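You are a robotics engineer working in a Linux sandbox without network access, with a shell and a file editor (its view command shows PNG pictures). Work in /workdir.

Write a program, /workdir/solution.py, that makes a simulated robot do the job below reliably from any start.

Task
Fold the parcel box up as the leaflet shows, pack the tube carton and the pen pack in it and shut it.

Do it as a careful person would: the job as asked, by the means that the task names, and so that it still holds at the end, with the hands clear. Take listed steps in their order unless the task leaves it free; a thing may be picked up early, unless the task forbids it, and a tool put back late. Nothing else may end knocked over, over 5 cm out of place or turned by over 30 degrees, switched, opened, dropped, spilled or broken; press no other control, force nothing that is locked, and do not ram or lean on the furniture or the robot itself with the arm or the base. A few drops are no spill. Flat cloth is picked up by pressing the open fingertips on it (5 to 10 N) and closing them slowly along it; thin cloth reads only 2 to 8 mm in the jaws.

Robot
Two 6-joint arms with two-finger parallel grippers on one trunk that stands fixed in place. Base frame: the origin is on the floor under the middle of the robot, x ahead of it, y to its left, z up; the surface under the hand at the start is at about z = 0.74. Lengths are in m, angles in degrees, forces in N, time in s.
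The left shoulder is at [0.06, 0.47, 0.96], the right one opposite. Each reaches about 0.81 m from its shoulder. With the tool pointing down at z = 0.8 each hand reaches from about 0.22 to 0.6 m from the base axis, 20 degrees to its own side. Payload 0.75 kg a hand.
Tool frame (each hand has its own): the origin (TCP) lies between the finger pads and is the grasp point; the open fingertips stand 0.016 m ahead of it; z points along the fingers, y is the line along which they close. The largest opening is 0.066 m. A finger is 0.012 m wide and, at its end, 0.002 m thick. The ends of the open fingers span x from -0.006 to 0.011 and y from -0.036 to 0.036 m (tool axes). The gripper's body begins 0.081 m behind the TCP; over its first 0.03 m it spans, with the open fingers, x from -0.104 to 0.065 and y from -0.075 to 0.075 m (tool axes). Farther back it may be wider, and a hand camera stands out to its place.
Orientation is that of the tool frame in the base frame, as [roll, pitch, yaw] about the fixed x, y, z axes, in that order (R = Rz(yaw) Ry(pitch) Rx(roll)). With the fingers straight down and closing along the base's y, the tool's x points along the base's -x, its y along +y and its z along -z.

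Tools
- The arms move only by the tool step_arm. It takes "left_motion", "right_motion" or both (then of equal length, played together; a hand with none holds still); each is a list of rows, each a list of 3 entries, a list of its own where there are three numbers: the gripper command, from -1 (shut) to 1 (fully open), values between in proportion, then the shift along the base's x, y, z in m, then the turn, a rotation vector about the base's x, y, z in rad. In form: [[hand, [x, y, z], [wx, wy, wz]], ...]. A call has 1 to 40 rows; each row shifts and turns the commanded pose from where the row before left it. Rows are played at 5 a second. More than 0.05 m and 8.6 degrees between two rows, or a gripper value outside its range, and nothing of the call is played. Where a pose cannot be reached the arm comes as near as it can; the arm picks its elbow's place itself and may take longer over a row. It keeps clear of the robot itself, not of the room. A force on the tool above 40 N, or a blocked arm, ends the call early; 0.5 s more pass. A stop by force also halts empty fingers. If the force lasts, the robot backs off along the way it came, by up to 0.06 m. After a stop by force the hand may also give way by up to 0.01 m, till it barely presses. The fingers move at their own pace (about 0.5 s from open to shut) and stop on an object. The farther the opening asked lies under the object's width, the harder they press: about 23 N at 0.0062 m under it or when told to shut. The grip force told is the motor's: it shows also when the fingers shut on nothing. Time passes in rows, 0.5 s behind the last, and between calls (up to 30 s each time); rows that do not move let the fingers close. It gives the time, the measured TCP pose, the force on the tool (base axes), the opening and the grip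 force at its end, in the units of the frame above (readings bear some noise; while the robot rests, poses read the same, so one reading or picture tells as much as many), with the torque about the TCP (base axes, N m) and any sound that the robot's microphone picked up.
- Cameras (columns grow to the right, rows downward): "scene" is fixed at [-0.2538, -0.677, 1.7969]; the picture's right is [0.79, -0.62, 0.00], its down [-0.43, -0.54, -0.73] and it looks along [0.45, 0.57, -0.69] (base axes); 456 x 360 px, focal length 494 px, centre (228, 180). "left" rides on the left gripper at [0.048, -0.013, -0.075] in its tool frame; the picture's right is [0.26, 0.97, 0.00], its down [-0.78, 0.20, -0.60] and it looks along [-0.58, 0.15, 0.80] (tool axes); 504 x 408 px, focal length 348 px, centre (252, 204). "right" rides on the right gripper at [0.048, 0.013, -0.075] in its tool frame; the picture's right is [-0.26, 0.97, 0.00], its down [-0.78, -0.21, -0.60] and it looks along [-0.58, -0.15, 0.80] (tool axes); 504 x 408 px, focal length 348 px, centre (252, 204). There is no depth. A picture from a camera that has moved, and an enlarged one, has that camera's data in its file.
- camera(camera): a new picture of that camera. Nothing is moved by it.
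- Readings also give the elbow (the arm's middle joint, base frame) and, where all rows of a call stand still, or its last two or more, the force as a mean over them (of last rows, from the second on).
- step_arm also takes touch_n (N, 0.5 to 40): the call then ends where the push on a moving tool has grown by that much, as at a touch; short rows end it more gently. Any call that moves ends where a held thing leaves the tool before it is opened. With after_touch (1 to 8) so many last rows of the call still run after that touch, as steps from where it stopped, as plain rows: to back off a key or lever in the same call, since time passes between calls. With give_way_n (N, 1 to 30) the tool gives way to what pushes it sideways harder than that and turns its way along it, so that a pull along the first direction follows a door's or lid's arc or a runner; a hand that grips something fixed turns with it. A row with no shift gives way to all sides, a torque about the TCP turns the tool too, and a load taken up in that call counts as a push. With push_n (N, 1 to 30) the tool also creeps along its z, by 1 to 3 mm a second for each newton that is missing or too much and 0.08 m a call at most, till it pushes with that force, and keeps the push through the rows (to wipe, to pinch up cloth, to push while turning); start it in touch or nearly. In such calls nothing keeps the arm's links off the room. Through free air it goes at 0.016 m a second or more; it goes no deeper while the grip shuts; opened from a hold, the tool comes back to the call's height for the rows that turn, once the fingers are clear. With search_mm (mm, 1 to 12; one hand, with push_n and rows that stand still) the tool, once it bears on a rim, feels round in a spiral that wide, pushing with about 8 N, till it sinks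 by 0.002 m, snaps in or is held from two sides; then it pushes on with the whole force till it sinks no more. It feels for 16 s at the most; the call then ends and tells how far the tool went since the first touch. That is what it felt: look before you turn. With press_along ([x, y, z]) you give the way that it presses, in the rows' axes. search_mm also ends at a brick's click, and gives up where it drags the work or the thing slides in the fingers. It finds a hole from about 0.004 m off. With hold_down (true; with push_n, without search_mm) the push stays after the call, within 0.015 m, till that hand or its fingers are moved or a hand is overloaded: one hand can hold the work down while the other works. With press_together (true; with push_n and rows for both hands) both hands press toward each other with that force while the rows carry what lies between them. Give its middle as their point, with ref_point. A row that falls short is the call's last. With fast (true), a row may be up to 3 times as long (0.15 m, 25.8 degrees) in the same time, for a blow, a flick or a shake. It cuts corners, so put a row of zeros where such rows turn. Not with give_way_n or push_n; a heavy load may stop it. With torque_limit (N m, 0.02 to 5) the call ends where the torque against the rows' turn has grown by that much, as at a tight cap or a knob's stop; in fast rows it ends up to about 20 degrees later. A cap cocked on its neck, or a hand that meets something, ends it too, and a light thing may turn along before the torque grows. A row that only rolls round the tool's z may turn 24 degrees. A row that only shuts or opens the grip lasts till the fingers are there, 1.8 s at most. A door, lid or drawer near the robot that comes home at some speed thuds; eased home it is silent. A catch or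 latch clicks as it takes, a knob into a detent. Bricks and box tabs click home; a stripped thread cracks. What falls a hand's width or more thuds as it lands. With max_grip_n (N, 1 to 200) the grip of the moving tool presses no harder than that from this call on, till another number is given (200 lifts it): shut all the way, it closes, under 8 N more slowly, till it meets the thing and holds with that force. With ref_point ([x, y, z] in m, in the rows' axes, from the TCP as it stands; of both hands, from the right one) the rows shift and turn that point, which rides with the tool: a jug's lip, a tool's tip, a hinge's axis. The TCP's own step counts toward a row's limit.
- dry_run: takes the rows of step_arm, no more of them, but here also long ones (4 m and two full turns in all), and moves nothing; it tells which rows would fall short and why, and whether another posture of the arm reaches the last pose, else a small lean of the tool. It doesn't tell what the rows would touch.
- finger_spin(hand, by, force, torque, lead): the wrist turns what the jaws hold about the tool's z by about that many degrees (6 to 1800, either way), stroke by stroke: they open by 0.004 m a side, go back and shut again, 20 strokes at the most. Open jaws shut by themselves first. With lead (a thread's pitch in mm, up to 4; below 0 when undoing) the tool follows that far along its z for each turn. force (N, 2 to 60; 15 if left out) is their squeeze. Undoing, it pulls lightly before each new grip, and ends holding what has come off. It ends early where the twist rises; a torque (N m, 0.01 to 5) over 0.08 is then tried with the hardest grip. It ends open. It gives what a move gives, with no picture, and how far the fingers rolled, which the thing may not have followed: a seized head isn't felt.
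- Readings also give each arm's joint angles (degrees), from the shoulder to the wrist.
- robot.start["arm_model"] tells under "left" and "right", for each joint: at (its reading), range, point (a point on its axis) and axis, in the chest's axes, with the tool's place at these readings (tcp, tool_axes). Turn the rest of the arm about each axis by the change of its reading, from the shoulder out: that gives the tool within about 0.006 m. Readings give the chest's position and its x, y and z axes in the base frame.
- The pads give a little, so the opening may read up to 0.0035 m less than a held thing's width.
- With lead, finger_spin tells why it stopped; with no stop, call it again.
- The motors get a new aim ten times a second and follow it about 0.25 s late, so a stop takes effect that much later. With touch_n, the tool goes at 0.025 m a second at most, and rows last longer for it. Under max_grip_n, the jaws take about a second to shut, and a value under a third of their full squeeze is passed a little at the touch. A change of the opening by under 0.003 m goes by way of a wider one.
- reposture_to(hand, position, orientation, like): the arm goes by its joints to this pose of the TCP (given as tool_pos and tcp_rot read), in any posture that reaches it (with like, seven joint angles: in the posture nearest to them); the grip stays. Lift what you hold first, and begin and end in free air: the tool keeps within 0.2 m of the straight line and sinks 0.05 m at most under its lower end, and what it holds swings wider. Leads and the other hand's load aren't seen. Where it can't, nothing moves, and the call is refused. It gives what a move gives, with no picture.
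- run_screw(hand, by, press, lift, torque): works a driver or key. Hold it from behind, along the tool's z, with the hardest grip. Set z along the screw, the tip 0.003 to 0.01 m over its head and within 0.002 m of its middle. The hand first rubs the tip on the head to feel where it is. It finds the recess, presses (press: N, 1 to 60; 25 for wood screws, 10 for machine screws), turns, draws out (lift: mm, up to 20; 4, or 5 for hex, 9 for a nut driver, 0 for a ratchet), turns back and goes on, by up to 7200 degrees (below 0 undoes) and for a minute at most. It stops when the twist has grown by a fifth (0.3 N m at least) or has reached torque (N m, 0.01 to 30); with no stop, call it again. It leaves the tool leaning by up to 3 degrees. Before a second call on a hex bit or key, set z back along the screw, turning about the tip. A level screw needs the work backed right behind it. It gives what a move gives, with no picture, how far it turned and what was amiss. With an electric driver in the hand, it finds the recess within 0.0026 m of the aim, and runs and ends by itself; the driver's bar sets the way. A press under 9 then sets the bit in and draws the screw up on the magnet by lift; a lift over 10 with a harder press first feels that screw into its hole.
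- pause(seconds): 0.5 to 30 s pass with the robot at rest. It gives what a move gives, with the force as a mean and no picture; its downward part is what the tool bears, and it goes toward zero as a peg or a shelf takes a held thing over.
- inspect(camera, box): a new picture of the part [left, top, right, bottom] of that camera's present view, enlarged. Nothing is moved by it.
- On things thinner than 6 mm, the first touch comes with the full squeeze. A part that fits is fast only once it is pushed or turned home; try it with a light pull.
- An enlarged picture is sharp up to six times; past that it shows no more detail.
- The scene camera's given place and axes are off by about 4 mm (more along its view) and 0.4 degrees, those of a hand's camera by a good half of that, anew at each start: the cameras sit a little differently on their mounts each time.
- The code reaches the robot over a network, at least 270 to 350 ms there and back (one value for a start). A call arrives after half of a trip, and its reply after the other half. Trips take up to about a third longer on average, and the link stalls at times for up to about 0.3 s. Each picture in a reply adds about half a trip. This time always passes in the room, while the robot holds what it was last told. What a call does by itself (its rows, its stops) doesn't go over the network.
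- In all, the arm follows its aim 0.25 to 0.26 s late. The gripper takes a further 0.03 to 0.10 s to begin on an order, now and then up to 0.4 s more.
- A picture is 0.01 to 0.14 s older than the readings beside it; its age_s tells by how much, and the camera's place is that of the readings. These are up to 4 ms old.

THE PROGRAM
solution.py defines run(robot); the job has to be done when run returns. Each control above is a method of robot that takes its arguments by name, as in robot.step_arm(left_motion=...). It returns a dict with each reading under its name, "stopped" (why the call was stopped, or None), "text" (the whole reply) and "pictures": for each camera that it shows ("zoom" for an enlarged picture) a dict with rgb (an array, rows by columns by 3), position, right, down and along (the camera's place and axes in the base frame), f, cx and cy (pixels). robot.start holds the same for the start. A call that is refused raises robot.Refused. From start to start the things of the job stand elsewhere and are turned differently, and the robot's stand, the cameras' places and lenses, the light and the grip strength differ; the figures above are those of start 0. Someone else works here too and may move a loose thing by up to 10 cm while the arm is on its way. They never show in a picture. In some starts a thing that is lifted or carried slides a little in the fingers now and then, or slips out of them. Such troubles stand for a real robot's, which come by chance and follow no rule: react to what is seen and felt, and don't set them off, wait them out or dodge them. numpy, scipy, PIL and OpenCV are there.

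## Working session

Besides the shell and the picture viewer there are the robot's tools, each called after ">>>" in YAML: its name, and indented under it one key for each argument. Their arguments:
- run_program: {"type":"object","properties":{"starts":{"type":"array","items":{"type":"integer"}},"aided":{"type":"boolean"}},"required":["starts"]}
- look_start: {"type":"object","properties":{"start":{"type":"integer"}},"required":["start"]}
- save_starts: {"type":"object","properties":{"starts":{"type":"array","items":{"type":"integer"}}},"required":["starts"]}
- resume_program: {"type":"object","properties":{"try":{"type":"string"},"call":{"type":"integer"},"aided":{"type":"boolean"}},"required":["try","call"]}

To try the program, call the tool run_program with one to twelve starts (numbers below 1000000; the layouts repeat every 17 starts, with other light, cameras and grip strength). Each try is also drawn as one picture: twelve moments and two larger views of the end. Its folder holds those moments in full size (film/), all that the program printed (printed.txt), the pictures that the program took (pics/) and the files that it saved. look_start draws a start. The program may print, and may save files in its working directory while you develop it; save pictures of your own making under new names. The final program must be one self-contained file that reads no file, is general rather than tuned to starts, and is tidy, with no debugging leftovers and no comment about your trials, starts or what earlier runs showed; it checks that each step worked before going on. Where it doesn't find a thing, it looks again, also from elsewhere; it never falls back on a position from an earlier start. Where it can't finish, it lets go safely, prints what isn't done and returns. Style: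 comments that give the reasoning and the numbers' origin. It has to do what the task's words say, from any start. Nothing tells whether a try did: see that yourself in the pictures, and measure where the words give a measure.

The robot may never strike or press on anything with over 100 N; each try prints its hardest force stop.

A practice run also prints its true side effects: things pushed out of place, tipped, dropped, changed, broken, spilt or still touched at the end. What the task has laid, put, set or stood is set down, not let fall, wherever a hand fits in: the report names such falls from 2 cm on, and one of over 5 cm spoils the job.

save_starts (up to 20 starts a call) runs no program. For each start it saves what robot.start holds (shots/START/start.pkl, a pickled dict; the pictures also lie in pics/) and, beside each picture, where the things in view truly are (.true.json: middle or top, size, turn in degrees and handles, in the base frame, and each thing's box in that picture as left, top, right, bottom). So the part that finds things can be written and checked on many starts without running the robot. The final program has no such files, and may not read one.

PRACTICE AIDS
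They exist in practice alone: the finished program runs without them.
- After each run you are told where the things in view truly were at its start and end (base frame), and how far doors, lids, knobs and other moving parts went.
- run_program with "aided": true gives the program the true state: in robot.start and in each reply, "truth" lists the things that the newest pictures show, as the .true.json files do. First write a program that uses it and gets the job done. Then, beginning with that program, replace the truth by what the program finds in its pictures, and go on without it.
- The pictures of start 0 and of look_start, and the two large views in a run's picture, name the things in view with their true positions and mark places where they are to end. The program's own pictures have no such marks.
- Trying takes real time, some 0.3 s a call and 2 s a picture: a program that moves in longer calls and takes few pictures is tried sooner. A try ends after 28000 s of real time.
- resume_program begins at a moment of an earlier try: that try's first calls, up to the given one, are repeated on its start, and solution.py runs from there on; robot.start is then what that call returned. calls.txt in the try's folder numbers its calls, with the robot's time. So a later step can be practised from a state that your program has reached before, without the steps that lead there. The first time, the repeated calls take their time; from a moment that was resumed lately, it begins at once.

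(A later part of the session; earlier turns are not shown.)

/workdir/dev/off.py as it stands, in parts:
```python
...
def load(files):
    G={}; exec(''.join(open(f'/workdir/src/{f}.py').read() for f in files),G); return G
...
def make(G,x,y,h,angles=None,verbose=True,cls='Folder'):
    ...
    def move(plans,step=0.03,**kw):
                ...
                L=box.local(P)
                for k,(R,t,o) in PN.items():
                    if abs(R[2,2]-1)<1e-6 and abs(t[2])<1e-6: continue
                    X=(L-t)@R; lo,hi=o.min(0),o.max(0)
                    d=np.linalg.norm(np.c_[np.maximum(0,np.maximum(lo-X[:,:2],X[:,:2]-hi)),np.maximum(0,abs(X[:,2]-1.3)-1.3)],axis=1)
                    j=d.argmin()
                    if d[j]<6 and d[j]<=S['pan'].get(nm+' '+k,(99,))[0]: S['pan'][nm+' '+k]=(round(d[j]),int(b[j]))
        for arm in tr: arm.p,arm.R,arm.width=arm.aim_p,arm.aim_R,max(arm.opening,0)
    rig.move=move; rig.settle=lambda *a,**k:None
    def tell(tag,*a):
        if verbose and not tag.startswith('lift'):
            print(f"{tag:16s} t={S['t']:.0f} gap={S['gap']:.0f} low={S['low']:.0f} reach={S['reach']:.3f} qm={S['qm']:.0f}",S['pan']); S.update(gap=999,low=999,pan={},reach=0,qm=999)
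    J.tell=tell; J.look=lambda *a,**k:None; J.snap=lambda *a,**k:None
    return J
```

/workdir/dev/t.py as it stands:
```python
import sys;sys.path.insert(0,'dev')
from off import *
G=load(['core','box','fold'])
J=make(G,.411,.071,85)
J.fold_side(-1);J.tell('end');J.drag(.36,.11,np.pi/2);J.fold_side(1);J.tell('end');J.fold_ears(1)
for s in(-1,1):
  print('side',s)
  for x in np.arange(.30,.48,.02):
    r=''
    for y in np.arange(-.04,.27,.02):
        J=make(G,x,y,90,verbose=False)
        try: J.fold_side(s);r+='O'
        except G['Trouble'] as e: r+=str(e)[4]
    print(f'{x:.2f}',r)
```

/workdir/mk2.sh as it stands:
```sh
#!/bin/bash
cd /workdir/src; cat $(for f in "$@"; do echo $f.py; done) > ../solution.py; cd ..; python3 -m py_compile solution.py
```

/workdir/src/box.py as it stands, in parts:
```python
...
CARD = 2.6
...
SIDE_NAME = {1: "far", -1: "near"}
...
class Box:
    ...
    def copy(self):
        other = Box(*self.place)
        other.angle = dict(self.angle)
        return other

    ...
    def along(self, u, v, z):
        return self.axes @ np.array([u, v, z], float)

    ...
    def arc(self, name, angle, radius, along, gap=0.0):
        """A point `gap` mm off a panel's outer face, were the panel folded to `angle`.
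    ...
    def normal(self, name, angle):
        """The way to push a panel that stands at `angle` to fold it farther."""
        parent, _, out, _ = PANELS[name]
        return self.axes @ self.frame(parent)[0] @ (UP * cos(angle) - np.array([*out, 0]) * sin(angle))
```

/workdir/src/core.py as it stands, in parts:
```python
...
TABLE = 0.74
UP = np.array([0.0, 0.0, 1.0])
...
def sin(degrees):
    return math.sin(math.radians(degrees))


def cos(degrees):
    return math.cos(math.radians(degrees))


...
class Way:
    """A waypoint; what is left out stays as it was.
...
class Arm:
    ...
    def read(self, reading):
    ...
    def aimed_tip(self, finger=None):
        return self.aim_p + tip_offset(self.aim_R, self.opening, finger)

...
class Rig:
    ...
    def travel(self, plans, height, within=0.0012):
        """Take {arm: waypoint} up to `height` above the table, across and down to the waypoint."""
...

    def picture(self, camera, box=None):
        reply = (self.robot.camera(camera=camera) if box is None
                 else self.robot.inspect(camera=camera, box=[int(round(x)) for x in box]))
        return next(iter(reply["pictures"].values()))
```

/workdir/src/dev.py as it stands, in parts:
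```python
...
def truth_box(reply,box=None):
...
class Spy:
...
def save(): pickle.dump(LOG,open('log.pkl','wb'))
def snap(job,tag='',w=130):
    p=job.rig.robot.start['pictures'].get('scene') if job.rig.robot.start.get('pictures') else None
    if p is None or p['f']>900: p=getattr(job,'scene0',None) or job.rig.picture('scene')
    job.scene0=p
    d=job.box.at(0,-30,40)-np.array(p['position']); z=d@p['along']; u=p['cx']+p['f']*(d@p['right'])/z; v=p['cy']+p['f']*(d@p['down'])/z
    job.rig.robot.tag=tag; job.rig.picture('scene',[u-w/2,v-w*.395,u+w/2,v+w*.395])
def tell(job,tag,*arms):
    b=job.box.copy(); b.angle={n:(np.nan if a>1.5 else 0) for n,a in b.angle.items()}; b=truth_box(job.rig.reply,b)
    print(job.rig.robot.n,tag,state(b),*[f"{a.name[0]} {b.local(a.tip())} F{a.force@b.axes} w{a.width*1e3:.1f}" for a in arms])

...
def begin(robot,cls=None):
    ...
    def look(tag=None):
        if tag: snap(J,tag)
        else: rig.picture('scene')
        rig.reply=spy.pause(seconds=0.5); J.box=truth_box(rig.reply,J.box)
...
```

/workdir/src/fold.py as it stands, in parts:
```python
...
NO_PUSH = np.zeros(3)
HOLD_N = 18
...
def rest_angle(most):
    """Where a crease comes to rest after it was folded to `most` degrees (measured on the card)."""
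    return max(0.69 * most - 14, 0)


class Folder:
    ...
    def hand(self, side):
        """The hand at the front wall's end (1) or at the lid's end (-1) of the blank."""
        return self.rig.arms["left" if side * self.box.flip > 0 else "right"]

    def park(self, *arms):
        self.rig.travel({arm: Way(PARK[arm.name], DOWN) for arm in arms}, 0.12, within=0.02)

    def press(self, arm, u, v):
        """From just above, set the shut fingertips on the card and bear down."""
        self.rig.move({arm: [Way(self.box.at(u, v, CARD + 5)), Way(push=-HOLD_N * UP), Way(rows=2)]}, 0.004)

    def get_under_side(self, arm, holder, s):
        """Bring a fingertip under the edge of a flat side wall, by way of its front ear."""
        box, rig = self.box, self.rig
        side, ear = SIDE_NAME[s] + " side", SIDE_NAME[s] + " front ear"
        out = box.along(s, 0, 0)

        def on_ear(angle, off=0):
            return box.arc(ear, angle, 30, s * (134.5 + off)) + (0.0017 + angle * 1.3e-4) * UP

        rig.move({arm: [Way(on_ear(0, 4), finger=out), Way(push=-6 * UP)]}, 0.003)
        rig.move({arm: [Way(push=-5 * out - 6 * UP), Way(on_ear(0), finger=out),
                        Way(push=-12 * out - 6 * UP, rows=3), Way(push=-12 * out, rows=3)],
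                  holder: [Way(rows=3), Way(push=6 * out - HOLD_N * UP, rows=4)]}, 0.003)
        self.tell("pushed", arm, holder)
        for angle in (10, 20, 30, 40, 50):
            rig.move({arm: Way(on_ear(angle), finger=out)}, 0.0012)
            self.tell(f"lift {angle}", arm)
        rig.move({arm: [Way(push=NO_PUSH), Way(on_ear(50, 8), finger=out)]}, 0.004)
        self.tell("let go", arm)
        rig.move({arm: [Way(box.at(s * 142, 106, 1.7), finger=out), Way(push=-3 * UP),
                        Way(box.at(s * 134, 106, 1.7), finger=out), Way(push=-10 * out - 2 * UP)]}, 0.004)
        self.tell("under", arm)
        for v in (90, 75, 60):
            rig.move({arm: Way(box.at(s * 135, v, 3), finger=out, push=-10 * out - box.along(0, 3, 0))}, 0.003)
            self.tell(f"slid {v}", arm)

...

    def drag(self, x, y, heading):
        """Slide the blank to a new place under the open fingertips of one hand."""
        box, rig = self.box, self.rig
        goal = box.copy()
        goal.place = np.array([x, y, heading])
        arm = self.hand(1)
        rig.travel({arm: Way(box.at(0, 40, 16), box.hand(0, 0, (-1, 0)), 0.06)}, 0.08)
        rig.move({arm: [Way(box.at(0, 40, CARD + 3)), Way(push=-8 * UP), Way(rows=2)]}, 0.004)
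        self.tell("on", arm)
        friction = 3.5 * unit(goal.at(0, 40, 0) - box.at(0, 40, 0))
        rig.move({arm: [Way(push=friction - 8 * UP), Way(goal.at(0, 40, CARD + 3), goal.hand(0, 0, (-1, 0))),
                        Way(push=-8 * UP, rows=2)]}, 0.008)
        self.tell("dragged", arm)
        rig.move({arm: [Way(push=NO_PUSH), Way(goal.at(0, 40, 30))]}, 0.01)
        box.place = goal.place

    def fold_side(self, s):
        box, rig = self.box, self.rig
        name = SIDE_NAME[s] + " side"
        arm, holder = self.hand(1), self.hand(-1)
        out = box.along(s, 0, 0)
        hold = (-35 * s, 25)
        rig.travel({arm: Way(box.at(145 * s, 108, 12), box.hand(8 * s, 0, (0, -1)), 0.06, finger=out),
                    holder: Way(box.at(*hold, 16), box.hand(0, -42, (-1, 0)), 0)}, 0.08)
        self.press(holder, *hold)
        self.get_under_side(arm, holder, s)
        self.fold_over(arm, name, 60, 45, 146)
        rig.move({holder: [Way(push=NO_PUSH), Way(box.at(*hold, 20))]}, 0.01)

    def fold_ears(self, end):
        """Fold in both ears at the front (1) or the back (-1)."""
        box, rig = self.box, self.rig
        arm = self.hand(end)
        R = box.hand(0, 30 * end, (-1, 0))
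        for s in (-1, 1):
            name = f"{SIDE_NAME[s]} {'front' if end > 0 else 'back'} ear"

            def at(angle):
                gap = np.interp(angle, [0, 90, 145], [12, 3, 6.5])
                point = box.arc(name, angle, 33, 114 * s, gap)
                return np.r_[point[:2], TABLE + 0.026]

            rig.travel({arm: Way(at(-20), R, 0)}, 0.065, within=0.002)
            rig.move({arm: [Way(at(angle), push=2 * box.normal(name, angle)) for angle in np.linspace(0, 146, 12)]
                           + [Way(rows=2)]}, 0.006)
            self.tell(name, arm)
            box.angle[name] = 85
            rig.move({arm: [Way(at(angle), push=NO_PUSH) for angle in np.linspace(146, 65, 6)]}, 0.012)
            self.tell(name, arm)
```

View /workdir/m.png

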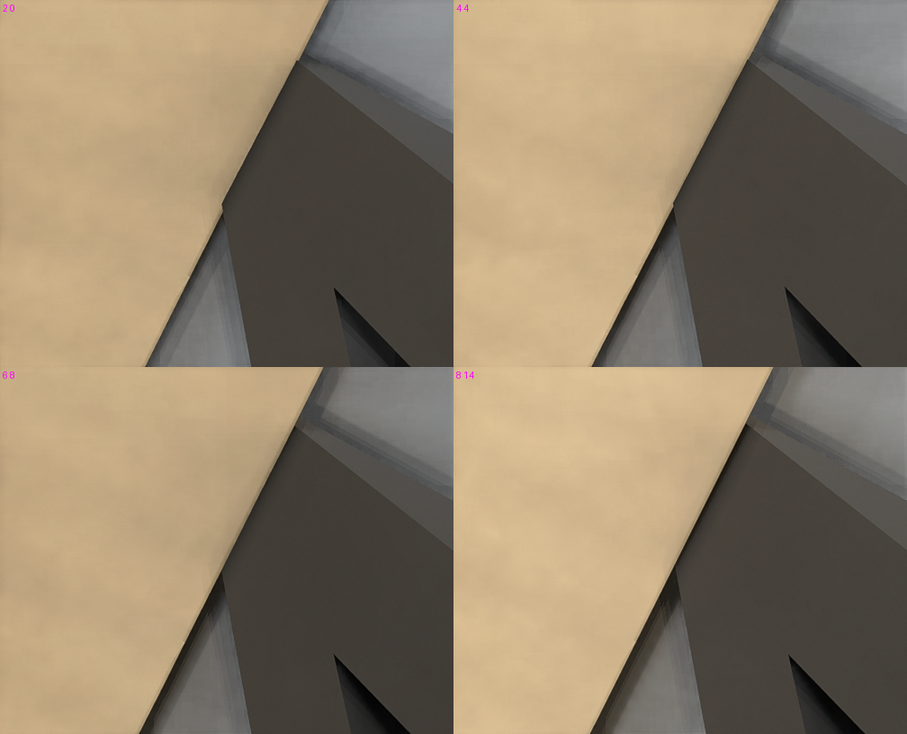

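```bash
cd /workdir
python3 - <<'E'
s=open('/workdir/src/fold.py').read()
a=s.index("    def get_under_side"); b=s.index("    def drag")
s=s[:a]+'''    def release(self, arm):
        """Stop bearing down and lift the fingertips clear."""
        self.rig.move({arm: [Way(push=NO_PUSH), Way(arm.aimed_tip() + 0.012 * UP)]}, 0.01)

    def bend_ear(self, s):
        """Lift a flat front ear by friction on its cut end, so that it keeps a bend."""
        box, rig = self.box, self.rig
        arm, holder = self.hand(1), self.hand(-1)
        ear, out, hold = SIDE_NAME[s] + " front ear", box.along(0, 1, 0), (60 * s, 0)

        def at(angle, radius=58):
            return box.arc(ear, angle, radius, 109 * s) + 0.0017 * UP

        rig.travel({arm: Way(at(0, 68) + 0.01 * UP, box.hand(0, 10, (-1, 0)), 0.045, finger=out),
                    holder: Way(box.at(*hold, 16), box.hand(0, -42, (-1, 0)), 0)}, 0.08)
        self.press(holder, *hold)
        rig.move({arm: [Way(at(0, 63), finger=out), Way(push=-6 * UP)]}, 0.003)
        rig.move({arm: [Way(push=-5 * out - 6 * UP), Way(at(0), finger=out),
                        Way(push=-14 * out - 6 * UP, rows=3), Way(push=-14 * out, rows=3)],
                  holder: [Way(rows=3), Way(push=7 * out - HOLD_N * UP, rows=4)]}, 0.003)
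        self.tell("pushed", arm, holder)
        for angle in (12, 24, 36, 48):
            radial = box.normal(ear, angle + 90)
            rig.move({arm: Way(at(angle), finger=out, push=14 * radial + 2 * box.normal(ear, angle))}, 0.002)
            self.tell(f"lift {angle}", arm)
        rig.move({arm: [Way(push=NO_PUSH), Way(at(48, 70), finger=out)], holder: Way(push=-HOLD_N * UP, rows=4)}, 0.004)
        self.tell("let go", arm)
        self.release(holder)

    def scoop(self, arm, name, along, length, most):
        """Slip a fingertip under the raised edge of a panel and carry that edge up to `most` degrees."""
        box = self.box
        inward = box.normal(name, 90)

        def at(angle, radius):
            return box.arc(name, angle, radius, along) + 0.0017 * UP

        ways = [Way(at(0, length + 5), finger=-inward), Way(push=-3 * UP), Way(push=3 * inward - 3 * UP),
                Way(at(0, length - 2), finger=-inward), Way(push=9 * inward - 2 * UP)]
        ways += [Way(at(angle, length - 2) - 0.006 * UP, finger=-inward, push=(10 - angle / 15) * inward)
                 for angle in range(20, most + 1, 10)]
        self.rig.move({arm: ways}, 0.003)

    def fold_over(self, arm, name, along, length, most):
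        """Fold a panel on from 60 to `most` degrees and let it spring back."""
        box, rig = self.box, self.rig
        inward = box.normal(name, 90)
        out = -inward

        def at(angle, radius):
            return box.arc(name, angle, radius, along) + 0.0017 * UP

        rig.move({arm: Way(at(80, 0.8 * length), finger=out, push=4 * inward, opening=0.025)}, 0.003)
        self.tell("80", arm)
        radius = 0.73 * length
        rig.move({arm: [Way(at(angle, radius), finger=out, push=4 * box.normal(name, angle))
                        for angle in np.linspace(90, most, 7)] + [Way(rows=2)]}, 0.004)
        self.tell("over", arm)
        box.angle[name] = rest_angle(most - 10)
        rig.move({arm: [Way(at(angle, radius), finger=out, push=NO_PUSH) for angle in np.linspace(most, 70, 7)]
                       + [Way(at(70, radius) + 0.04 * UP, finger=out)]}, 0.01)
        self.tell("up", arm)

'''+s[b:]
a=s.index("        hold = (-35 * s, 25)"); b=s.index("    def fold_ears")
s=s[:a]+'''        hold = (-35 * s, 25)
        self.bend_ear(s)
        rig.travel({arm: Way(box.at(147 * s, 89, 12), box.hand(12 * s, 0, (0, -1)), 0.06, finger=out),
                    holder: Way(box.at(*hold, 16))}, 0.06)
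        self.press(holder, *hold)
        self.scoop(arm, name, 89, 43, 50)
        self.tell("by ear", arm)
        rig.move({arm: [Way(push=NO_PUSH), Way(box.at(147 * s, 89, 25), finger=out),
                        Way(box.at(147 * s, 50, 12), finger=out)]}, 0.008)
        self.tell("by ear", arm)
        self.scoop(arm, name, 50, 45, 60)
        self.tell("60", arm)
        self.fold_over(arm, name, 50, 45, 146)
        self.release(holder)

'''+s[b:]
s=s.replace("holder: Way(box.at(*hold, 16))}","holder: Way(box.at(*hold, 16), box.hand(0, -42, (-1, 0)))}")
open('/workdir/src/fold.py','w').write(s)
s=open('/workdir/src/dev.py').read()
s=s.replace("""def tell(job,tag,*arms):
""","""def tell(job,tag,*arms):
    if getattr(job,'quiet',0): return
""")
open('/workdir/src/dev.py','w').write(s)
E
cat > src/x1.py <<'E'
def run(robot):
    J=begin(robot)
    try:
        J.look()
        J.fold_side(-1); J.park(*J.rig.arms.values()); J.look(); J.tell('near')
        J.drag(.36,.11,math.pi/2); J.park(J.hand(1)); J.look(); J.tell('after')
        J.fold_side(1); J.park(*J.rig.arms.values()); J.look(); J.tell('far')
    finally: save()
E
./mk2.sh core box fold dev x1;  python3 dev/t.py | head -22| cut -c1-100
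```

```text
pushed           t=14 gap=61 low=24 reach=0.492 qm=19 {}
let go           t=26 gap=48 low=24 reach=0.492 qm=19 {}
by ear           t=42 gap=45 low=24 reach=0.565 qm=5 {}
by ear           t=46 gap=57 low=24 reach=0.387 qm=14 {}
60               t=52 gap=40 low=24 reach=0.408 qm=14 {}
80               t=54 gap=41 low=24 reach=0.408 qm=21 {}
over             t=58 gap=12 low=24 reach=0.428 qm=21 {}
up               t=61 gap=12 low=24 reach=0.428 qm=20 {'L near side': (0, 0)}
end              t=63 gap=58 low=24 reach=0.565 qm=5 {}
on               t=71 gap=1 low=36 reach=0.510 qm=22 {}
dragged          t=74 gap=1 low=36 reach=0.505 qm=23 {}
pushed           t=87 gap=7 low=24 reach=0.568 qm=4 {}
let go           t=98 gap=48 low=24 reach=0.568 qm=4 {}
by ear           t=114 gap=46 low=24 reach=0.568 qm=4 {}
by ear           t=117 gap=57 low=24 reach=0.557 qm=13 {}
60               t=123 gap=33 low=24 reach=0.556 qm=13 {}
80               t=125 gap=33 low=24 reach=0.532 qm=21 {}
over             t=129 gap=10 low=24 reach=0.530 qm=21 {}
up               t=133 gap=10 low=24 reach=0.539 qm=20 {'L far side': (0, 0)}
end              t=135 gap=49 low=24 reach=0.534 qm=12 {}
near front ear   t=148 gap=1 low=36 reach=0.532 qm=25 {'L near front ear': (0, 20)}
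near front ear   t=150 gap=15 low=36 reach=0.302 qm=39 {'L near front ear': (0, 0)}
```

>>> resume_program:
  try: "026_start1"
  call: 22
  aided: true

```text
start 1: the program ran to its end; ended at 249 s after 71 calls; force stops 0; side effects: none; picture: runs/029_start1/film.png
truly, at the start (base frame, m): parcel box middle [0.424, 0.027, 0.741], turned 172.0 degrees; tube carton middle [0.349, 0.321, 0.749], turned -64.0 degrees; parcel box inside top [0.424, 0.025, 0.743], turned 172.0 degrees; pen pack middle [0.441, -0.358, 0.749], turned 44.0 degrees; parcel box right front ear middle [0.326, 0.148, 0.741], turned to -0.0 degrees (shut 90.0, open 0.0); parcel box inner wall middle [0.445, 0.181, 0.741], turned to 0.0 degrees (shut 90.0, open 0.0); parcel box wall top middle [0.442, 0.156, 0.741], turned to -0.0 degrees (shut 90.0, open 0.0); parcel box front wall middle [0.438, 0.13, 0.741], turned to -0.0 degrees (shut 90.0, open 0.0); parcel box right lid wing middle [0.294, -0.164, 0.741], turned to 0.0 degrees (shut 90.0, open 0.0); parcel box lid middle [0.398, -0.175, 0.741], turned to 0.0 degrees (shut 90.0, open 0.0); parcel box back wall middle [0.411, -0.077, 0.741], turned to -0.0 degrees (shut 90.0, open 0.0); parcel box left front ear middle [0.552, 0.117, 0.741], turned to -0.0 degrees (shut 90.0, open 0.0); parcel box lid flap middle [0.385, -0.269, 0.741], turned to 0.0 degrees (shut 90.0, open 0.0); parcel box left lid wing middle [0.501, -0.191, 0.741], turned to 0.0 degrees (shut 90.0, open 0.0); parcel box left side middle [0.538, 0.012, 0.741], turned to 0.0 degrees (shut 90.0, open 0.0); parcel box left back ear middle [0.524, -0.091, 0.741], turned to 0.0 degrees (shut 90.0, open 0.0)
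truly, at the end (base frame, m): parcel box middle [0.36, 0.114, 0.741], turned -178.0 degrees; tube carton middle [0.401, 0.518, 0.749], turned 1.0 degrees; parcel box inside top [0.36, 0.112, 0.743], turned -178.0 degrees; pen pack middle [0.441, -0.358, 0.749], turned 44.0 degrees; parcel box inner wall middle [0.355, 0.269, 0.742], turned to 0.1 degrees (shut 90.0, open 0.0); parcel box right front ear middle [0.259, 0.215, 0.766], turned to 22.8 degrees (shut 90.0, open 0.0); parcel box wall top middle [0.356, 0.244, 0.742], turned to -0.0 degrees (shut 90.0, open 0.0); parcel box front wall middle [0.357, 0.218, 0.742], turned to 0.0 degrees (shut 90.0, open 0.0); parcel box lid flap middle [0.369, -0.184, 0.742], turned to 0.0 degrees (shut 90.0, open 0.0); parcel box left front ear middle [0.453, 0.221, 0.766], turned to 22.6 degrees (shut 90.0, open 0.0); parcel box right lid wing middle [0.262, -0.095, 0.742], turned to 0.0 degrees (shut 90.0, open 0.0)
truly, parts that move: parcel box right front ear turns from 90 (shut) to 0 (open) degrees: -0 at the start, -0 to 49.2 on the way, 22.8 at the end; parcel box inner wall turns from 90 (shut) to 0 (open) degrees: 0 at the start, 0 to 0.1 on the way, 0.1 at the end; parcel box wall top turns from 90 (shut) to 0 (open) degrees: -0 at the start, -0 to -0 on the way, -0 at the end; parcel box front wall turns from 90 (shut) to 0 (open) degrees: -0 at the start, -0.1 to 0.3 on the way, 0 at the end; parcel box right lid wing turns from 90 (shut) to 0 (open) degrees: 0 at the start, 0 to 0 on the way, 0 at the end; parcel box lid turns from 90 (shut) to 0 (open) degrees: 0 at the start, -0.1 to 0 on the way, -0 at the end; parcel box back wall turns from 90 (shut) to 0 (open) degrees: -0 at the start, -0 to 0.1 on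 the way, 0 at the end; parcel box left front ear turns from 90 (shut) to 0 (open) degrees: -0 at the start, -0 to 47.7 on the way, 22.6 at the end
9 pushed  @0.411,0.071,85 l [-107.3  113.4    6. ] F[-2.5 15.1  2.4] w47.3 r [-60.   -0.9   5.8] F[-1.3 -9.  22. ] w0.0
10 lift 12 NFE=11 @0.411,0.071,85 l [-107.1  112.1   17. ] F[-2.7 15.3  0.9] w47.9
11 lift 24 NFE=23 @0.411,0.071,85 l [-107.4  109.3   29.1] F[-0.9 14.   2.7] w47.1
12 lift 36 NFE=38 @0.411,0.071,85 l [-107.3  102.    42.4] F[-1.  11.3  6.2] w46.8
13 lift 48 NFE=49 @0.411,0.071,85 l [-107.4   94.7   50.4] F[-0.3 10.7  7.8] w46.8
14 let go NFE=22 @0.411,0.071,85 l [-108.   103.3   57.4] F[ 2.2 -1.9 -1.9] w45.5
21 by ear NS=26 NFE=22 @0.417,0.072,84 l [-99.5  88.4  26.9] F[-8.3  1.5 -4.2] w61.8
22 by ear NS=9 NFE=23 @0.417,0.072,84 l [-122.6   48.    16.9] F[-2.   2.5  0.3] w60.2
23 60 NS=45 NFE=23 @0.418,0.072,84 l [-92.3  48.7  34.4] F[-7.3  2.3 -2.6] w61.4
24 80 NS=70 NFE=23 @0.418,0.072,84 l [-92.1  47.7  37.8] F[-1.1 -3.8 -2.7] w26.0
25 over NS=95 NFE=23 @0.419,0.071,84 l [-77.   40.9  18. ] F[-14.6   4.7   9.7] w27.0
26 up NS=51 NFE=23 @0.419,0.072,84 l [-99.7  44.2  72.6] F[-0.4  1.2 -1.1] w25.2
31 near NS=nan NFE=23 @0.417,0.070,84
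36 on NS=51 NFE=23 @0.417,0.070,84 l [-1.7 40.4  5. ] F[-0.6  1.1 10.8] w60.1
37 dragged NS=50 NFE=23 @0.364,0.106,90 l [-8.9 47.1  5.2] F[ 1.  -2.1  0. ] w60.1
42 after NS=nan NFE=23 @0.364,0.106,90
49 pushed FFE=2 NS=50 NFE=23 @0.365,0.107,89 l [107.6 114.3   7.2] F[-6.  18.   1.2] w47.9 r [62.8  1.3  5.8] F[ -3.  -13.8  27.1] w0.0
50 lift 12 FFE=11 NS=50 NFE=23 @0.365,0.107,89 l [108.1 113.6  16.6] F[-1.6 13.3  0.4] w47.1
51 lift 24 FFE=26 NS=50 NFE=23 @0.366,0.108,88 l [107.6 109.4  31.8] F[ 1.2 12.   2.5] w47.0
52 lift 36 FFE=39 NS=50 NFE=23 @0.366,0.108,88 l [107.7 102.7  42.8] F[ 1.  10.9  4.7] w46.8
53 lift 48 FFE=48 NS=50 NFE=23 @0.366,0.108,88 l [107.6  97.   49.1] F[1.2 9.5 6.8] w46.5
54 let go FFE=22 NS=50 NFE=23 @0.366,0.108,88 l [104.6 106.4  57.3] F[ 3.  -1.1 -1. ] w45.6
61 by ear FS=35 FFE=24 NS=50 NFE=23 @0.361,0.113,-269 l [97.  89.2 32.5] F[11.2 -1.7 -2. ] w61.7
62 by ear FS=13 FFE=23 NS=50 NFE=23 @0.361,0.113,-269 l [122.   40.6  19.3] F[-3.3  2.7  1. ] w60.2
63 60 FS=54 FFE=23 NS=50 NFE=23 @0.361,0.113,-269 l [86.7 41.2 34.3] F[ 9.  -3.9 -1.8] w60.9
64 80 FS=79 FFE=23 NS=50 NFE=23 @0.361,0.113,-269 l [87.3 41.  37.8] F[ 1.4  2.  -2. ] w26.3
65 over FS=95 FFE=23 NS=50 NFE=23 @0.359,0.115,-268 l [77.  41.2 37.1] F[12.1 -5.8  6.9] w27.2
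66 up FS=52 FFE=23 NS=50 NFE=23 @0.359,0.115,-268 l [101.9  39.8  72.8] F[ 0.6 -0.3 -1.3] w25.4
71 far FS=nan FFE=23 NS=nan NFE=23 @0.360,0.114,-268
```

```bash
cd /workdir
python3 - <<'E'
s=open('/workdir/src/fold.py').read()
a=s.index("    def fold_over"); b=s.index("    def drag")
s=s[:a]+'''    def straighten_ear(self, arm, s):
        """With the side wall upright against the outer finger, sweep its front ear back with the inner one."""
        box = self.box
        out = box.along(s, 0, 0)

        def rolled(angle):
            outer = box.along(s * cos(angle), -sin(angle), 0)
            R = box.hand(0, 0, (-sin(angle), -s * cos(angle)))
            return Way(box.at(s * (93 + 10 * sin(angle)), 66, 31), R, 0.045, -8 * out, finger=outer)

        self.rig.move({arm: rolled(0)}, 0.003)
        self.tell("upright", arm)
        self.rig.move({arm: [rolled(angle) for angle in range(15, 91, 15)] + [Way(rows=2)]}, 0.003)
        self.tell("straight", arm)
        self.rig.move({arm: [rolled(angle) for angle in range(75, -1, -15)]}, 0.006)
        self.tell("straight", arm)

    def fold_over(self, arm, name, along, length, most):
        """Fold an upright panel on to `most` degrees and let it spring back."""
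        box, rig = self.box, self.rig
        inward = box.normal(name, 90)
        out = -inward

        def at(angle):
            return box.arc(name, angle, 0.73 * length, along) + 0.0017 * UP

        rig.move({arm: [Way(at(angle), finger=out, push=5 * box.normal(name, angle), opening=0.025)
                        for angle in np.linspace(90, most, 7)] + [Way(rows=2)]}, 0.004)
        self.tell("over", arm)
        box.angle[name] = rest_angle(most - 10)
        rig.move({arm: [Way(at(angle), finger=out, push=NO_PUSH) for angle in np.linspace(most, 70, 7)]
                       + [Way(at(70) + 0.04 * UP, finger=out)]}, 0.01)
        self.tell("up", arm)

'''+s[b:]
s=s.replace("box.hand(12 * s, 0, (0, -1))","box.hand(12 * s, 0, (0, -s))")
s=s.replace("Way(box.at(147 * s, 50, 12), finger=out)","Way(box.at(147 * s, 62, 12), finger=out)").replace("self.scoop(arm, name, 50, 45, 60)","self.scoop(arm, name, 62, 45, 70)")
s=s.replace("        self.fold_over(arm, name, 50, 45, 146)","        self.straighten_ear(arm, s)\n        self.fold_over(arm, name, 62, 45, 146)")
s=s.replace("(12, 24, 36, 48)","(14, 28, 42)").replace("at(48, 70)","at(42, 70)").replace("""            self.tell(f"lift {angle}", arm)\n""","")
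s=s.replace("hold = (-35 * s, 25)","hold = (-35 * s, 20)")
open('/workdir/src/fold.py','w').write(s)
E
./mk2.sh core box fold dev x1;  python3 dev/t.py | head -24| cut -c1-100
```

```text
pushed           t=14 gap=61 low=24 reach=0.492 qm=19 {}
let go           t=24 gap=50 low=24 reach=0.492 qm=19 {}
by ear           t=40 gap=47 low=24 reach=0.561 qm=6 {}
by ear           t=43 gap=58 low=24 reach=0.377 qm=42 {}
60               t=50 gap=43 low=24 reach=0.403 qm=39 {}
upright          t=52 gap=16 low=24 reach=0.436 qm=36 {}
straight         t=57 gap=13 low=24 reach=0.434 qm=37 {}
straight         t=61 gap=13 low=24 reach=0.436 qm=36 {}
over             t=66 gap=10 low=24 reach=0.451 qm=33 {}
up               t=69 gap=10 low=24 reach=0.451 qm=33 {'L near side': (0, 0)}
end              t=71 gap=38 low=24 reach=0.561 qm=6 {}
on               t=79 gap=1 low=36 reach=0.510 qm=23 {}
dragged          t=82 gap=1 low=36 reach=0.505 qm=23 {}
pushed           t=95 gap=9 low=24 reach=0.568 qm=4 {}
let go           t=104 gap=50 low=24 reach=0.568 qm=4 {}
by ear           t=120 gap=51 low=24 reach=0.568 qm=4 {}
by ear           t=123 gap=63 low=24 reach=0.550 qm=15 {}
60               t=130 gap=39 low=24 reach=0.549 qm=15 {}
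upright          t=132 gap=29 low=24 reach=0.511 qm=25 {}
straight         t=137 gap=35 low=24 reach=0.487 qm=29 {}
straight         t=141 gap=30 low=24 reach=0.485 qm=29 {}
over             t=145 gap=26 low=24 reach=0.484 qm=30 {}
up               t=149 gap=26 low=24 reach=0.497 qm=28 {'L far side': (0, 0)}
end              t=151 gap=39 low=24 reach=0.530 qm=12 {}
```

>>> resume_program:
  try: "026_start1"
  call: 22
  aided: true

```text
start 1: the program ran to its end; ended at 261 s after 71 calls; force stops 0; side effects: none; picture: runs/030_start1/film.png
truly, at the start (base frame, m): parcel box middle [0.424, 0.027, 0.741], turned 172.0 degrees; tube carton middle [0.349, 0.321, 0.749], turned -64.0 degrees; parcel box inside top [0.424, 0.025, 0.743], turned 172.0 degrees; pen pack middle [0.441, -0.358, 0.749], turned 44.0 degrees; parcel box right front ear middle [0.326, 0.148, 0.741], turned to -0.0 degrees (shut 90.0, open 0.0); parcel box inner wall middle [0.445, 0.181, 0.741], turned to 0.0 degrees (shut 90.0, open 0.0); parcel box wall top middle [0.442, 0.156, 0.741], turned to -0.0 degrees (shut 90.0, open 0.0); parcel box front wall middle [0.438, 0.13, 0.741], turned to -0.0 degrees (shut 90.0, open 0.0); parcel box right lid wing middle [0.294, -0.164, 0.741], turned to 0.0 degrees (shut 90.0, open 0.0); parcel box lid middle [0.398, -0.175, 0.741], turned to 0.0 degrees (shut 90.0, open 0.0); parcel box back wall middle [0.411, -0.077, 0.741], turned to -0.0 degrees (shut 90.0, open 0.0); parcel box left front ear middle [0.552, 0.117, 0.741], turned to -0.0 degrees (shut 90.0, open 0.0); parcel box lid flap middle [0.385, -0.269, 0.741], turned to 0.0 degrees (shut 90.0, open 0.0); parcel box left lid wing middle [0.501, -0.191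, 0.741], turned to 0.0 degrees (shut 90.0, open 0.0); parcel box left side middle [0.538, 0.012, 0.741], turned to 0.0 degrees (shut 90.0, open 0.0); parcel box left back ear middle [0.524, -0.091, 0.741], turned to 0.0 degrees (shut 90.0, open 0.0)
truly, at the end (base frame, m): parcel box middle [0.361, 0.112, 0.742], turned -179.0 degrees; tube carton middle [0.401, 0.518, 0.749], turned 1.0 degrees; parcel box inside top [0.361, 0.111, 0.743], turned -179.0 degrees; pen pack middle [0.441, -0.358, 0.749], turned 44.0 degrees; parcel box inner wall middle [0.36, 0.268, 0.742], turned to 0.1 degrees (shut 90.0, open 0.0); parcel box right front ear middle [0.255, 0.217, 0.762], turned to -14.8 degrees (shut 90.0, open 0.0); parcel box wall top middle [0.36, 0.242, 0.742], turned to -0.0 degrees (shut 90.0, open 0.0); parcel box lid flap middle [0.365, -0.186, 0.742], turned to 0.0 degrees (shut 90.0, open 0.0); parcel box front wall middle [0.36, 0.217, 0.742], turned to 0.0 degrees (shut 90.0, open 0.0); parcel box left front ear middle [0.468, 0.218, 0.761], turned to -22.8 degrees (shut 90.0, open 0.0); parcel box right lid wing middle [0.259, -0.095, 0.741], turned to 0.0 degrees (shut 90.0, open 0.0)
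truly, parts that move: parcel box right front ear turns from 90 (shut) to 0 (open) degrees: -0 at the start, -41.8 to 47.9 on the way, -14.8 at the end; parcel box inner wall turns from 90 (shut) to 0 (open) degrees: 0 at the start, 0 to 0.1 on the way, 0.1 at the end; parcel box wall top turns from 90 (shut) to 0 (open) degrees: -0 at the start, -0 to -0 on the way, -0 at the end; parcel box front wall turns from 90 (shut) to 0 (open) degrees: -0 at the start, -0 to 0.1 on the way, 0 at the end; parcel box right lid wing turns from 90 (shut) to 0 (open) degrees: 0 at the start, 0 to 0 on the way, 0 at the end; parcel box lid turns from 90 (shut) to 0 (open) degrees: 0 at the start, -0.1 to 0 on the way, 0 at the end; parcel box back wall turns from 90 (shut) to 0 (open) degrees: -0 at the start, -0 to 0.2 on the way, 0.2 at the end; parcel box left front ear turns from 90 (shut) to 0 (open) degrees: -0 at the start, -55.3 to 41.8 on the way, -22.8 at the end
9 pushed  @0.411,0.071,85 l [-107.3  113.1    6. ] F[-2.8 16.1  1.3] w47.4 r [-58.3  -2.2   5.7] F[ -2.2 -11.   24.7] w0.0
13 let go NFE=19 @0.411,0.071,85 l [-108.7  110.2   53.1] F[ 1.2 -1.7 -1.9] w45.5
19 by ear NS=23 NFE=48 @0.414,0.071,84 l [-97.1  89.3  28.6] F[-8.5  0.8 -4.1] w61.6
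20 by ear NS=8 NFE=22 @0.414,0.071,84 l [-121.7   62.5   14.8] F[-2.   2.3  0.5] w60.3
21 60 NS=61 NFE=22 @0.415,0.072,83 l [-82.6  59.5  41.2] F[-7.6  3.7  1.1] w60.7
22 upright NS=87 NFE=22 @0.415,0.072,83 l [-70.9  61.1  31. ] F[-6.8  0.4  2.3] w46.2
23 straight NS=88 NFE=-42 @0.415,0.072,83 l [-101.6   81.7   32.2] F[ 0.1 -4.6 -2.1] w46.2
24 straight NS=91 NFE=-15 @0.415,0.072,83 l [-68.5  66.3  31.6] F[-6.4  3.4  2. ] w46.1
25 over NS=141 NFE=-16 NBE=-12 @0.415,0.072,83 l [-59.2  62.   19.7] F[-6.8  3.9 11.1] w25.7
26 up NS=75 NFE=-15 @0.415,0.072,83 l [-98.1  58.3  69.6] F[ 0.5 -0.6 -2.5] w25.2
31 near NS=nan NFE=-15 @0.414,0.071,83
36 on NS=nan NFE=-15 @0.414,0.071,83 l [-1.1 39.5  5. ] F[-0.4  1.9 10.5] w60.1
37 dragged NS=nan NFE=-15 @0.363,0.107,89 l [-7.8 43.8  5.3] F[ 1.4 -2.4  1. ] w59.9
41 after NS=nan NFE=-15 @0.363,0.107,89
48 pushed NS=74 NFE=-15 @0.363,0.108,89 l [109.5 114.3   5.8] F[-5.  15.   0.6] w47.3 r [62.2  0.8  6. ] F[ -2.1 -13.9  24.5] w0.0
52 let go FFE=18 NS=74 NFE=-15 @0.364,0.109,89 l [108.2 109.5  52.3] F[ 2.7 -1.3 -1.6] w45.0
59 by ear FS=35 FFE=20 NS=74 NFE=-15 @0.361,0.114,-269 l [96.8 89.7 33.4] F[11.1 -0.7 -2.9] w61.1
60 by ear FS=13 FFE=20 NS=74 NFE=-15 @0.361,0.114,-269 l [119.1  52.3  20.8] F[-4.5  1.2  1.6] w60.3
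61 60 FS=71 FFE=20 NS=74 NFE=-15 @0.361,0.114,-269 l [75.7 52.1 40.4] F[ 7.4 -3.3 -2.1] w60.7
62 upright FS=92 FFE=20 NS=74 NFE=-15 @0.360,0.114,-269 l [70.2 52.3 35.2] F[ 7.1 -4.1  1.8] w45.7
63 straight FS=100 FFE=-55 NS=74 NFE=-15 @0.360,0.115,-269 l [98.4 70.5 33.3] F[0.3 0.9 2.2] w45.3
64 straight FS=92 FFE=-26 NS=74 NFE=-15 @0.360,0.115,-269 l [70.  58.2 31.9] F[ 2.   4.2 -1.6] w45.7
65 over FS=136 FFE=-26 FBE=-3 NS=74 NFE=-15 @0.360,0.115,-269 l [56.8 54.  26.7] F[ 3.2 -1.3  4.1] w25.7
66 up FS=79 FFE=-26 NS=74 NFE=-15 @0.360,0.115,-269 l [98.5 54.6 75.5] F[ 1.2 -0.  -2.4] w25.2
71 far FS=nan FFE=-23 NS=nan NFE=-15 @0.361,0.112,-269
```

```bash
cd /workdir
grep -n "" runs/030_start1/calls.txt | sed -n '46,49p;92,95p' | cut -c1-150
cat > src/x1.py <<'E'
def run(robot):
    J=begin(robot); rig=J.rig
    try:
        J.look(); box=J.box; s=1; name='far side'; arm,holder=J.hand(1),J.hand(-1); out=box.along(s,0,0)
        at=lambda a: box.arc(name,a,33,55)+.0017*UP
        rig.travel({arm:Way(at(55),box.hand(12,0,(0,-1)),.035,finger=out),holder:Way(box.at(-35,10,16),box.hand(0,-42,(-1,0)),0)},.08)
        J.press(holder,-35,10); rig.picture('scene')
        def A(): 
            b=truth_box(rig.reply,box.copy()); return f"{b.angle[name]:.1f}/{b.angle['far front ear']:.0f}/{b.angle['far back ear']:.0f}"
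        for most,dwell in[(146,0),(146,0),(146,10),(146,30),(156,0),(166,0)]:
            rig.move({arm:[Way(at(a),finger=out,push=6*box.normal(name,a),opening=.025) for a in np.linspace(80,most,7)]+[Way(rows=2)]},.006); S=f"{most},{dwell}: {A()} F{arm.force@box.axes}"
            if dwell: rig.reply=rig.robot.pause(seconds=dwell); S+=' -> '+A()
            rig.move({arm:[Way(at(a),finger=out,push=NO_PUSH) for a in np.linspace(most,60,7)]},.01); S+=' rest '+A()
            rig.reply=rig.robot.pause(seconds=5); print(S,A())
    finally: save()
E
./mk2.sh core box fold dev x1
```

```text
46:46 124.1 s step_arm
47:47 128.1 s step_arm
48:48 131.6 s step_arm
49:49 133.9 s step_arm
92:92 259.3 s camera
93:93 260.8 s pause
```

>>> resume_program:
  try: "030_start1"
  call: 93
  aided: true

```text
start 1: the program ran to its end; ended at 395 s after 28 calls; force stops 0; side effects: post box is still touched; picture: runs/031_start1/film.png
truly, at the start (base frame, m): parcel box middle [0.424, 0.027, 0.741], turned 172.0 degrees; tube carton middle [0.349, 0.321, 0.749], turned -64.0 degrees; parcel box inside top [0.424, 0.025, 0.743], turned 172.0 degrees; pen pack middle [0.441, -0.358, 0.749], turned 44.0 degrees; parcel box right front ear middle [0.326, 0.148, 0.741], turned to -0.0 degrees (shut 90.0, open 0.0); parcel box inner wall middle [0.445, 0.181, 0.741], turned to 0.0 degrees (shut 90.0, open 0.0); parcel box wall top middle [0.442, 0.156, 0.741], turned to -0.0 degrees (shut 90.0, open 0.0); parcel box front wall middle [0.438, 0.13, 0.741], turned to -0.0 degrees (shut 90.0, open 0.0); parcel box right lid wing middle [0.294, -0.164, 0.741], turned to 0.0 degrees (shut 90.0, open 0.0); parcel box lid middle [0.398, -0.175, 0.741], turned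 to 0.0 degrees (shut 90.0, open 0.0); parcel box back wall middle [0.411, -0.077, 0.741], turned to -0.0 degrees (shut 90.0, open 0.0); parcel box left front ear middle [0.552, 0.117, 0.741], turned to -0.0 degrees (shut 90.0, open 0.0); parcel box lid flap middle [0.385, -0.269, 0.741], turned to 0.0 degrees (shut 90.0, open 0.0); parcel box left lid wing middle [0.501, -0.191, 0.741], turned to 0.0 degrees (shut 90.0, open 0.0); parcel box left side middle [0.538, 0.012, 0.741], turned to 0.0 degrees (shut 90.0, open 0.0); parcel box left back ear middle [0.524, -0.091, 0.741], turned to 0.0 degrees (shut 90.0, open 0.0)
truly, at the end (base frame, m): parcel box middle [0.363, 0.117, 0.741], turned -180.0 degrees; tube carton middle [0.401, 0.518, 0.749], turned 1.0 degrees; pen pack middle [0.441, -0.358, 0.749], turned 44.0 degrees; parcel box left side middle [0.455, 0.117, 0.764], turned to 89.0 degrees (shut 90.0, open 0.0); parcel box right side middle [0.265, 0.116, 0.763], turned to 73.9 degrees (shut 90.0, open 0.0); parcel box back wall middle [0.364, 0.013, 0.741], turned to 0.1 degrees (shut 90.0, open 0.0); parcel box front wall middle [0.362, 0.221, 0.742], turned to 0.1 degrees (shut 90.0, open 0.0); parcel box right front ear middle [0.258, 0.222, 0.761], turned to -14.7 degrees (shut 90.0, open 0.0); parcel box wall top middle [0.362, 0.247, 0.742], turned to -0.0 degrees (shut 90.0, open 0.0); parcel box inner wall middle [0.362, 0.272, 0.742], turned to 0.0 degrees (shut 90.0, open 0.0); parcel box left back ear middle [0.467, 0.017, 0.764], turned to -28.0 degrees (shut 90.0, open 0.0); parcel box lid middle [0.364, -0.086, 0.742], turned to -0.1 degrees (shut 90.0, open 0.0); parcel box right lid wing middle [0.26, -0.09, 0.742], turned to 0.0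 degrees (shut 90.0, open 0.0); parcel box left lid wing middle [0.468, -0.089, 0.742], turned to 0.0 degrees (shut 90.0, open 0.0); parcel box lid flap middle [0.365, -0.181, 0.742], turned to 0.0 degrees (shut 90.0, open 0.0); parcel box leaflet middle [0.755, 0.02, 0.873], turned -90.0 degrees
truly, parts that move: parcel box right front ear turns from 90 (shut) to 0 (open) degrees: -0 at the start, -41.8 to 47.9 on the way, -14.7 at the end; parcel box inner wall turns from 90 (shut) to 0 (open) degrees: 0 at the start, 0 to 0.1 on the way, 0 at the end; parcel box wall top turns from 90 (shut) to 0 (open) degrees: -0 at the start, -0 to -0 on the way, -0 at the end; parcel box front wall turns from 90 (shut) to 0 (open) degrees: -0 at the start, -0 to 0.1 on the way, 0.1 at the end; parcel box right lid wing turns from 90 (shut) to 0 (open) degrees: 0 at the start, 0 to 0 on the way, 0 at the end; parcel box lid turns from 90 (shut) to 0 (open) degrees: 0 at the start, -0.1 to 0 on the way, -0.1 at the end; parcel box back wall turns from 90 (shut) to 0 (open) degrees: -0 at the start, -0 to 0.2 on the way, 0.1 at the end; parcel box left front ear turns from 90 (shut) to 0 (open) degrees: -0 at the start, -55.3 to 41.8 on the way, -19.1 at the end
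146,0: 140.7/-23/-13 F[ 7.4 -2.9  1.7] rest 79.0/-23/-0 78.9/-23/-0
146,0: 141.9/-23/-15 F[ 7.1 -3.6  3.8] rest 81.6/-23/-2 81.5/-23/-2
146,10: 141.6/-23/-15 F[ 8.2 -5.1  2.5] -> 141.7/-23/-16 rest 84.3/-23/-4 84.3/-23/-4
146,30: 142.4/-23/-17 F[ 8.6 -5.2  2. ] -> 142.4/-23/-19 rest 85.1/-23/-7 85.0/-23/-7
156,0: 145.9/-23/-26 F[ 5.3 -3.4  8.2] rest 86.1/-23/-10 86.1/-23/-10
166,0: 151.1/-23/-43 F[ 2.2 -1.7 14.6] rest 89.0/-23/-28 89.0/-23/-28
```

```bash
cd /workdir
python3 - <<'E'
s=open('/workdir/src/fold.py').read()
s=s.replace("""        self.tell("over", arm)
""","""        rig.pause(8)
        self.tell("over", arm)
""").replace("range(15, 91, 15)] + [Way(rows=2)]","(15, 30, 45, 60, 72, 82)] + [Way(rows=2)]").replace("range(75, -1, -15)","range(60, -1, -15)")
a=s.index("    def fold_ears")
s=s[:a]+'''    def fold_ears(self, end):
        """Fold in both ears at the front (1) or the back (-1)."""
        box, rig = self.box, self.rig
        arm, holder = self.hand(end), self.hand(-end)
        R, hold = box.hand(0, 30 * end, (-1, 0)), (0, -10 * end)
        for s in (-1, 1):
            name = f"{SIDE_NAME[s]} {'front' if end > 0 else 'back'} ear"

            def at(angle):
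                gap = np.interp(angle, [0, 90, 145], [13, 3, 6.5])
                point = box.arc(name, angle, 33, 114 * s, gap)
                return np.r_[point[:2], TABLE + 0.026]

            start = min(box.angle[name], 0) - 25
            plans = {arm: Way(at(start), R, 0)}
            if s < 0:
                plans[holder] = Way(box.at(*hold, 16), box.hand(0, -36 * end, (-1, 0)), 0)
            rig.travel(plans, 0.07, within=0.002)
            if s < 0:
                self.press(holder, *hold)
            rig.move({arm: [Way(at(angle), push=2.5 * box.normal(name, angle)) for angle in np.linspace(start, 146, 14)]
                           + [Way(rows=2)]}, 0.007)
            rig.pause(3)
            self.tell(name, arm)
            box.angle[name] = 85
            rig.move({arm: [Way(at(angle), push=NO_PUSH) for angle in np.linspace(146, 62, 6)]}, 0.012)
            self.tell(name, arm)
        self.release(holder)

    def get_under_front(self):
        """Lift the blank by its near wall and lay a finger under the front wall."""
        box, rig = self.box, self.rig
        arm, holder = self.hand(1), self.hand(-1)
        grip = box.arc("near side", box.angle["near side"], 26, 10, -CARD / 2)
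        rig.travel({holder: Way(grip, box.hand(-6, -15, (0, -1)), 0.025),
                    arm: Way(box.at(-45, 195, 10), box.hand(0, 48, (-1, 0)), 0)}, 0.08)
        rig.move({holder: [Way(opening=0, rows=1), Way(rows=3), Way(grip + 0.035 * UP)]}, 0.008)
        self.tell("lifted", holder, arm)
        self.snap("lifted")
        rig.move({arm: [Way(box.at(-45, 195, 5)), Way(box.at(-45, 160, 5))]}, 0.008)
        rig.move({holder: [Way(grip), Way(opening=0.025, rows=1), Way(rows=3), Way(grip + 0.04 * UP)]}, 0.008)
        self.tell("down", holder, arm)
        self.snap("down")


'''
open('/workdir/src/fold.py','w').write(s)
s=open('/workdir/src/core.py').read()
s=s.replace('''    def picture(self, camera''','''    def pause(self, seconds):
        self.reply = self.robot.pause(seconds=seconds)
        for arm in self.arms.values():
            arm.read(self.reply)

    def picture(self, camera''')
open('/workdir/src/core.py','w').write(s)
s=open('/workdir/dev/off.py').read()
s=s.replace("rig.settle=lambda *a,**k:None","rig.settle=lambda *a,**k:None; rig.pause=lambda t:S.update(t=S['t']+t)")
open('/workdir/dev/off.py','w').write(s)
E
cat > dev/t.py <<'E'
import sys;sys.path.insert(0,'dev')
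from off import *
G=load(['core','box','fold'])
J=make(G,.361,.112,90,{'near side':80,'far side':80,'near front ear':-15,'far front ear':-23})
J.fold_ears(1);J.tell('end');J.fold_ears(-1);J.tell('end');J.get_under_front()
E
python3 dev/t.py
```

```text
near front ear   t=19 gap=43 low=37 reach=0.539 qm=12 {'L near front ear': (0, 0)}
near front ear   t=21 gap=43 low=37 reach=0.302 qm=39 {'L near front ear': (0, 0)}
far front ear    t=34 gap=43 low=37 reach=0.460 qm=29 {'L far front ear': (0, 0)}
far front ear    t=36 gap=43 low=37 reach=0.420 qm=34 {'L far front ear': (0, 0)}
end              t=39 gap=83 low=37 reach=0.539 qm=12 {}
near back ear    t=53 gap=43 low=37 reach=0.538 qm=16 {'R near back ear': (0, 0)}
near back ear    t=55 gap=43 low=37 reach=0.477 qm=26 {'R near back ear': (0, 0)}
far back ear     t=68 gap=43 low=37 reach=0.564 qm=10 {'R far back ear': (0, 0)}
far back ear     t=70 gap=43 low=37 reach=0.560 qm=11 {'R far back ear': (0, 0)}
end              t=72 gap=83 low=37 reach=0.375 qm=35 {}
down             t=86 gap=74 low=9 reach=0.571 qm=11 {'R near side': (0, 0)}
```

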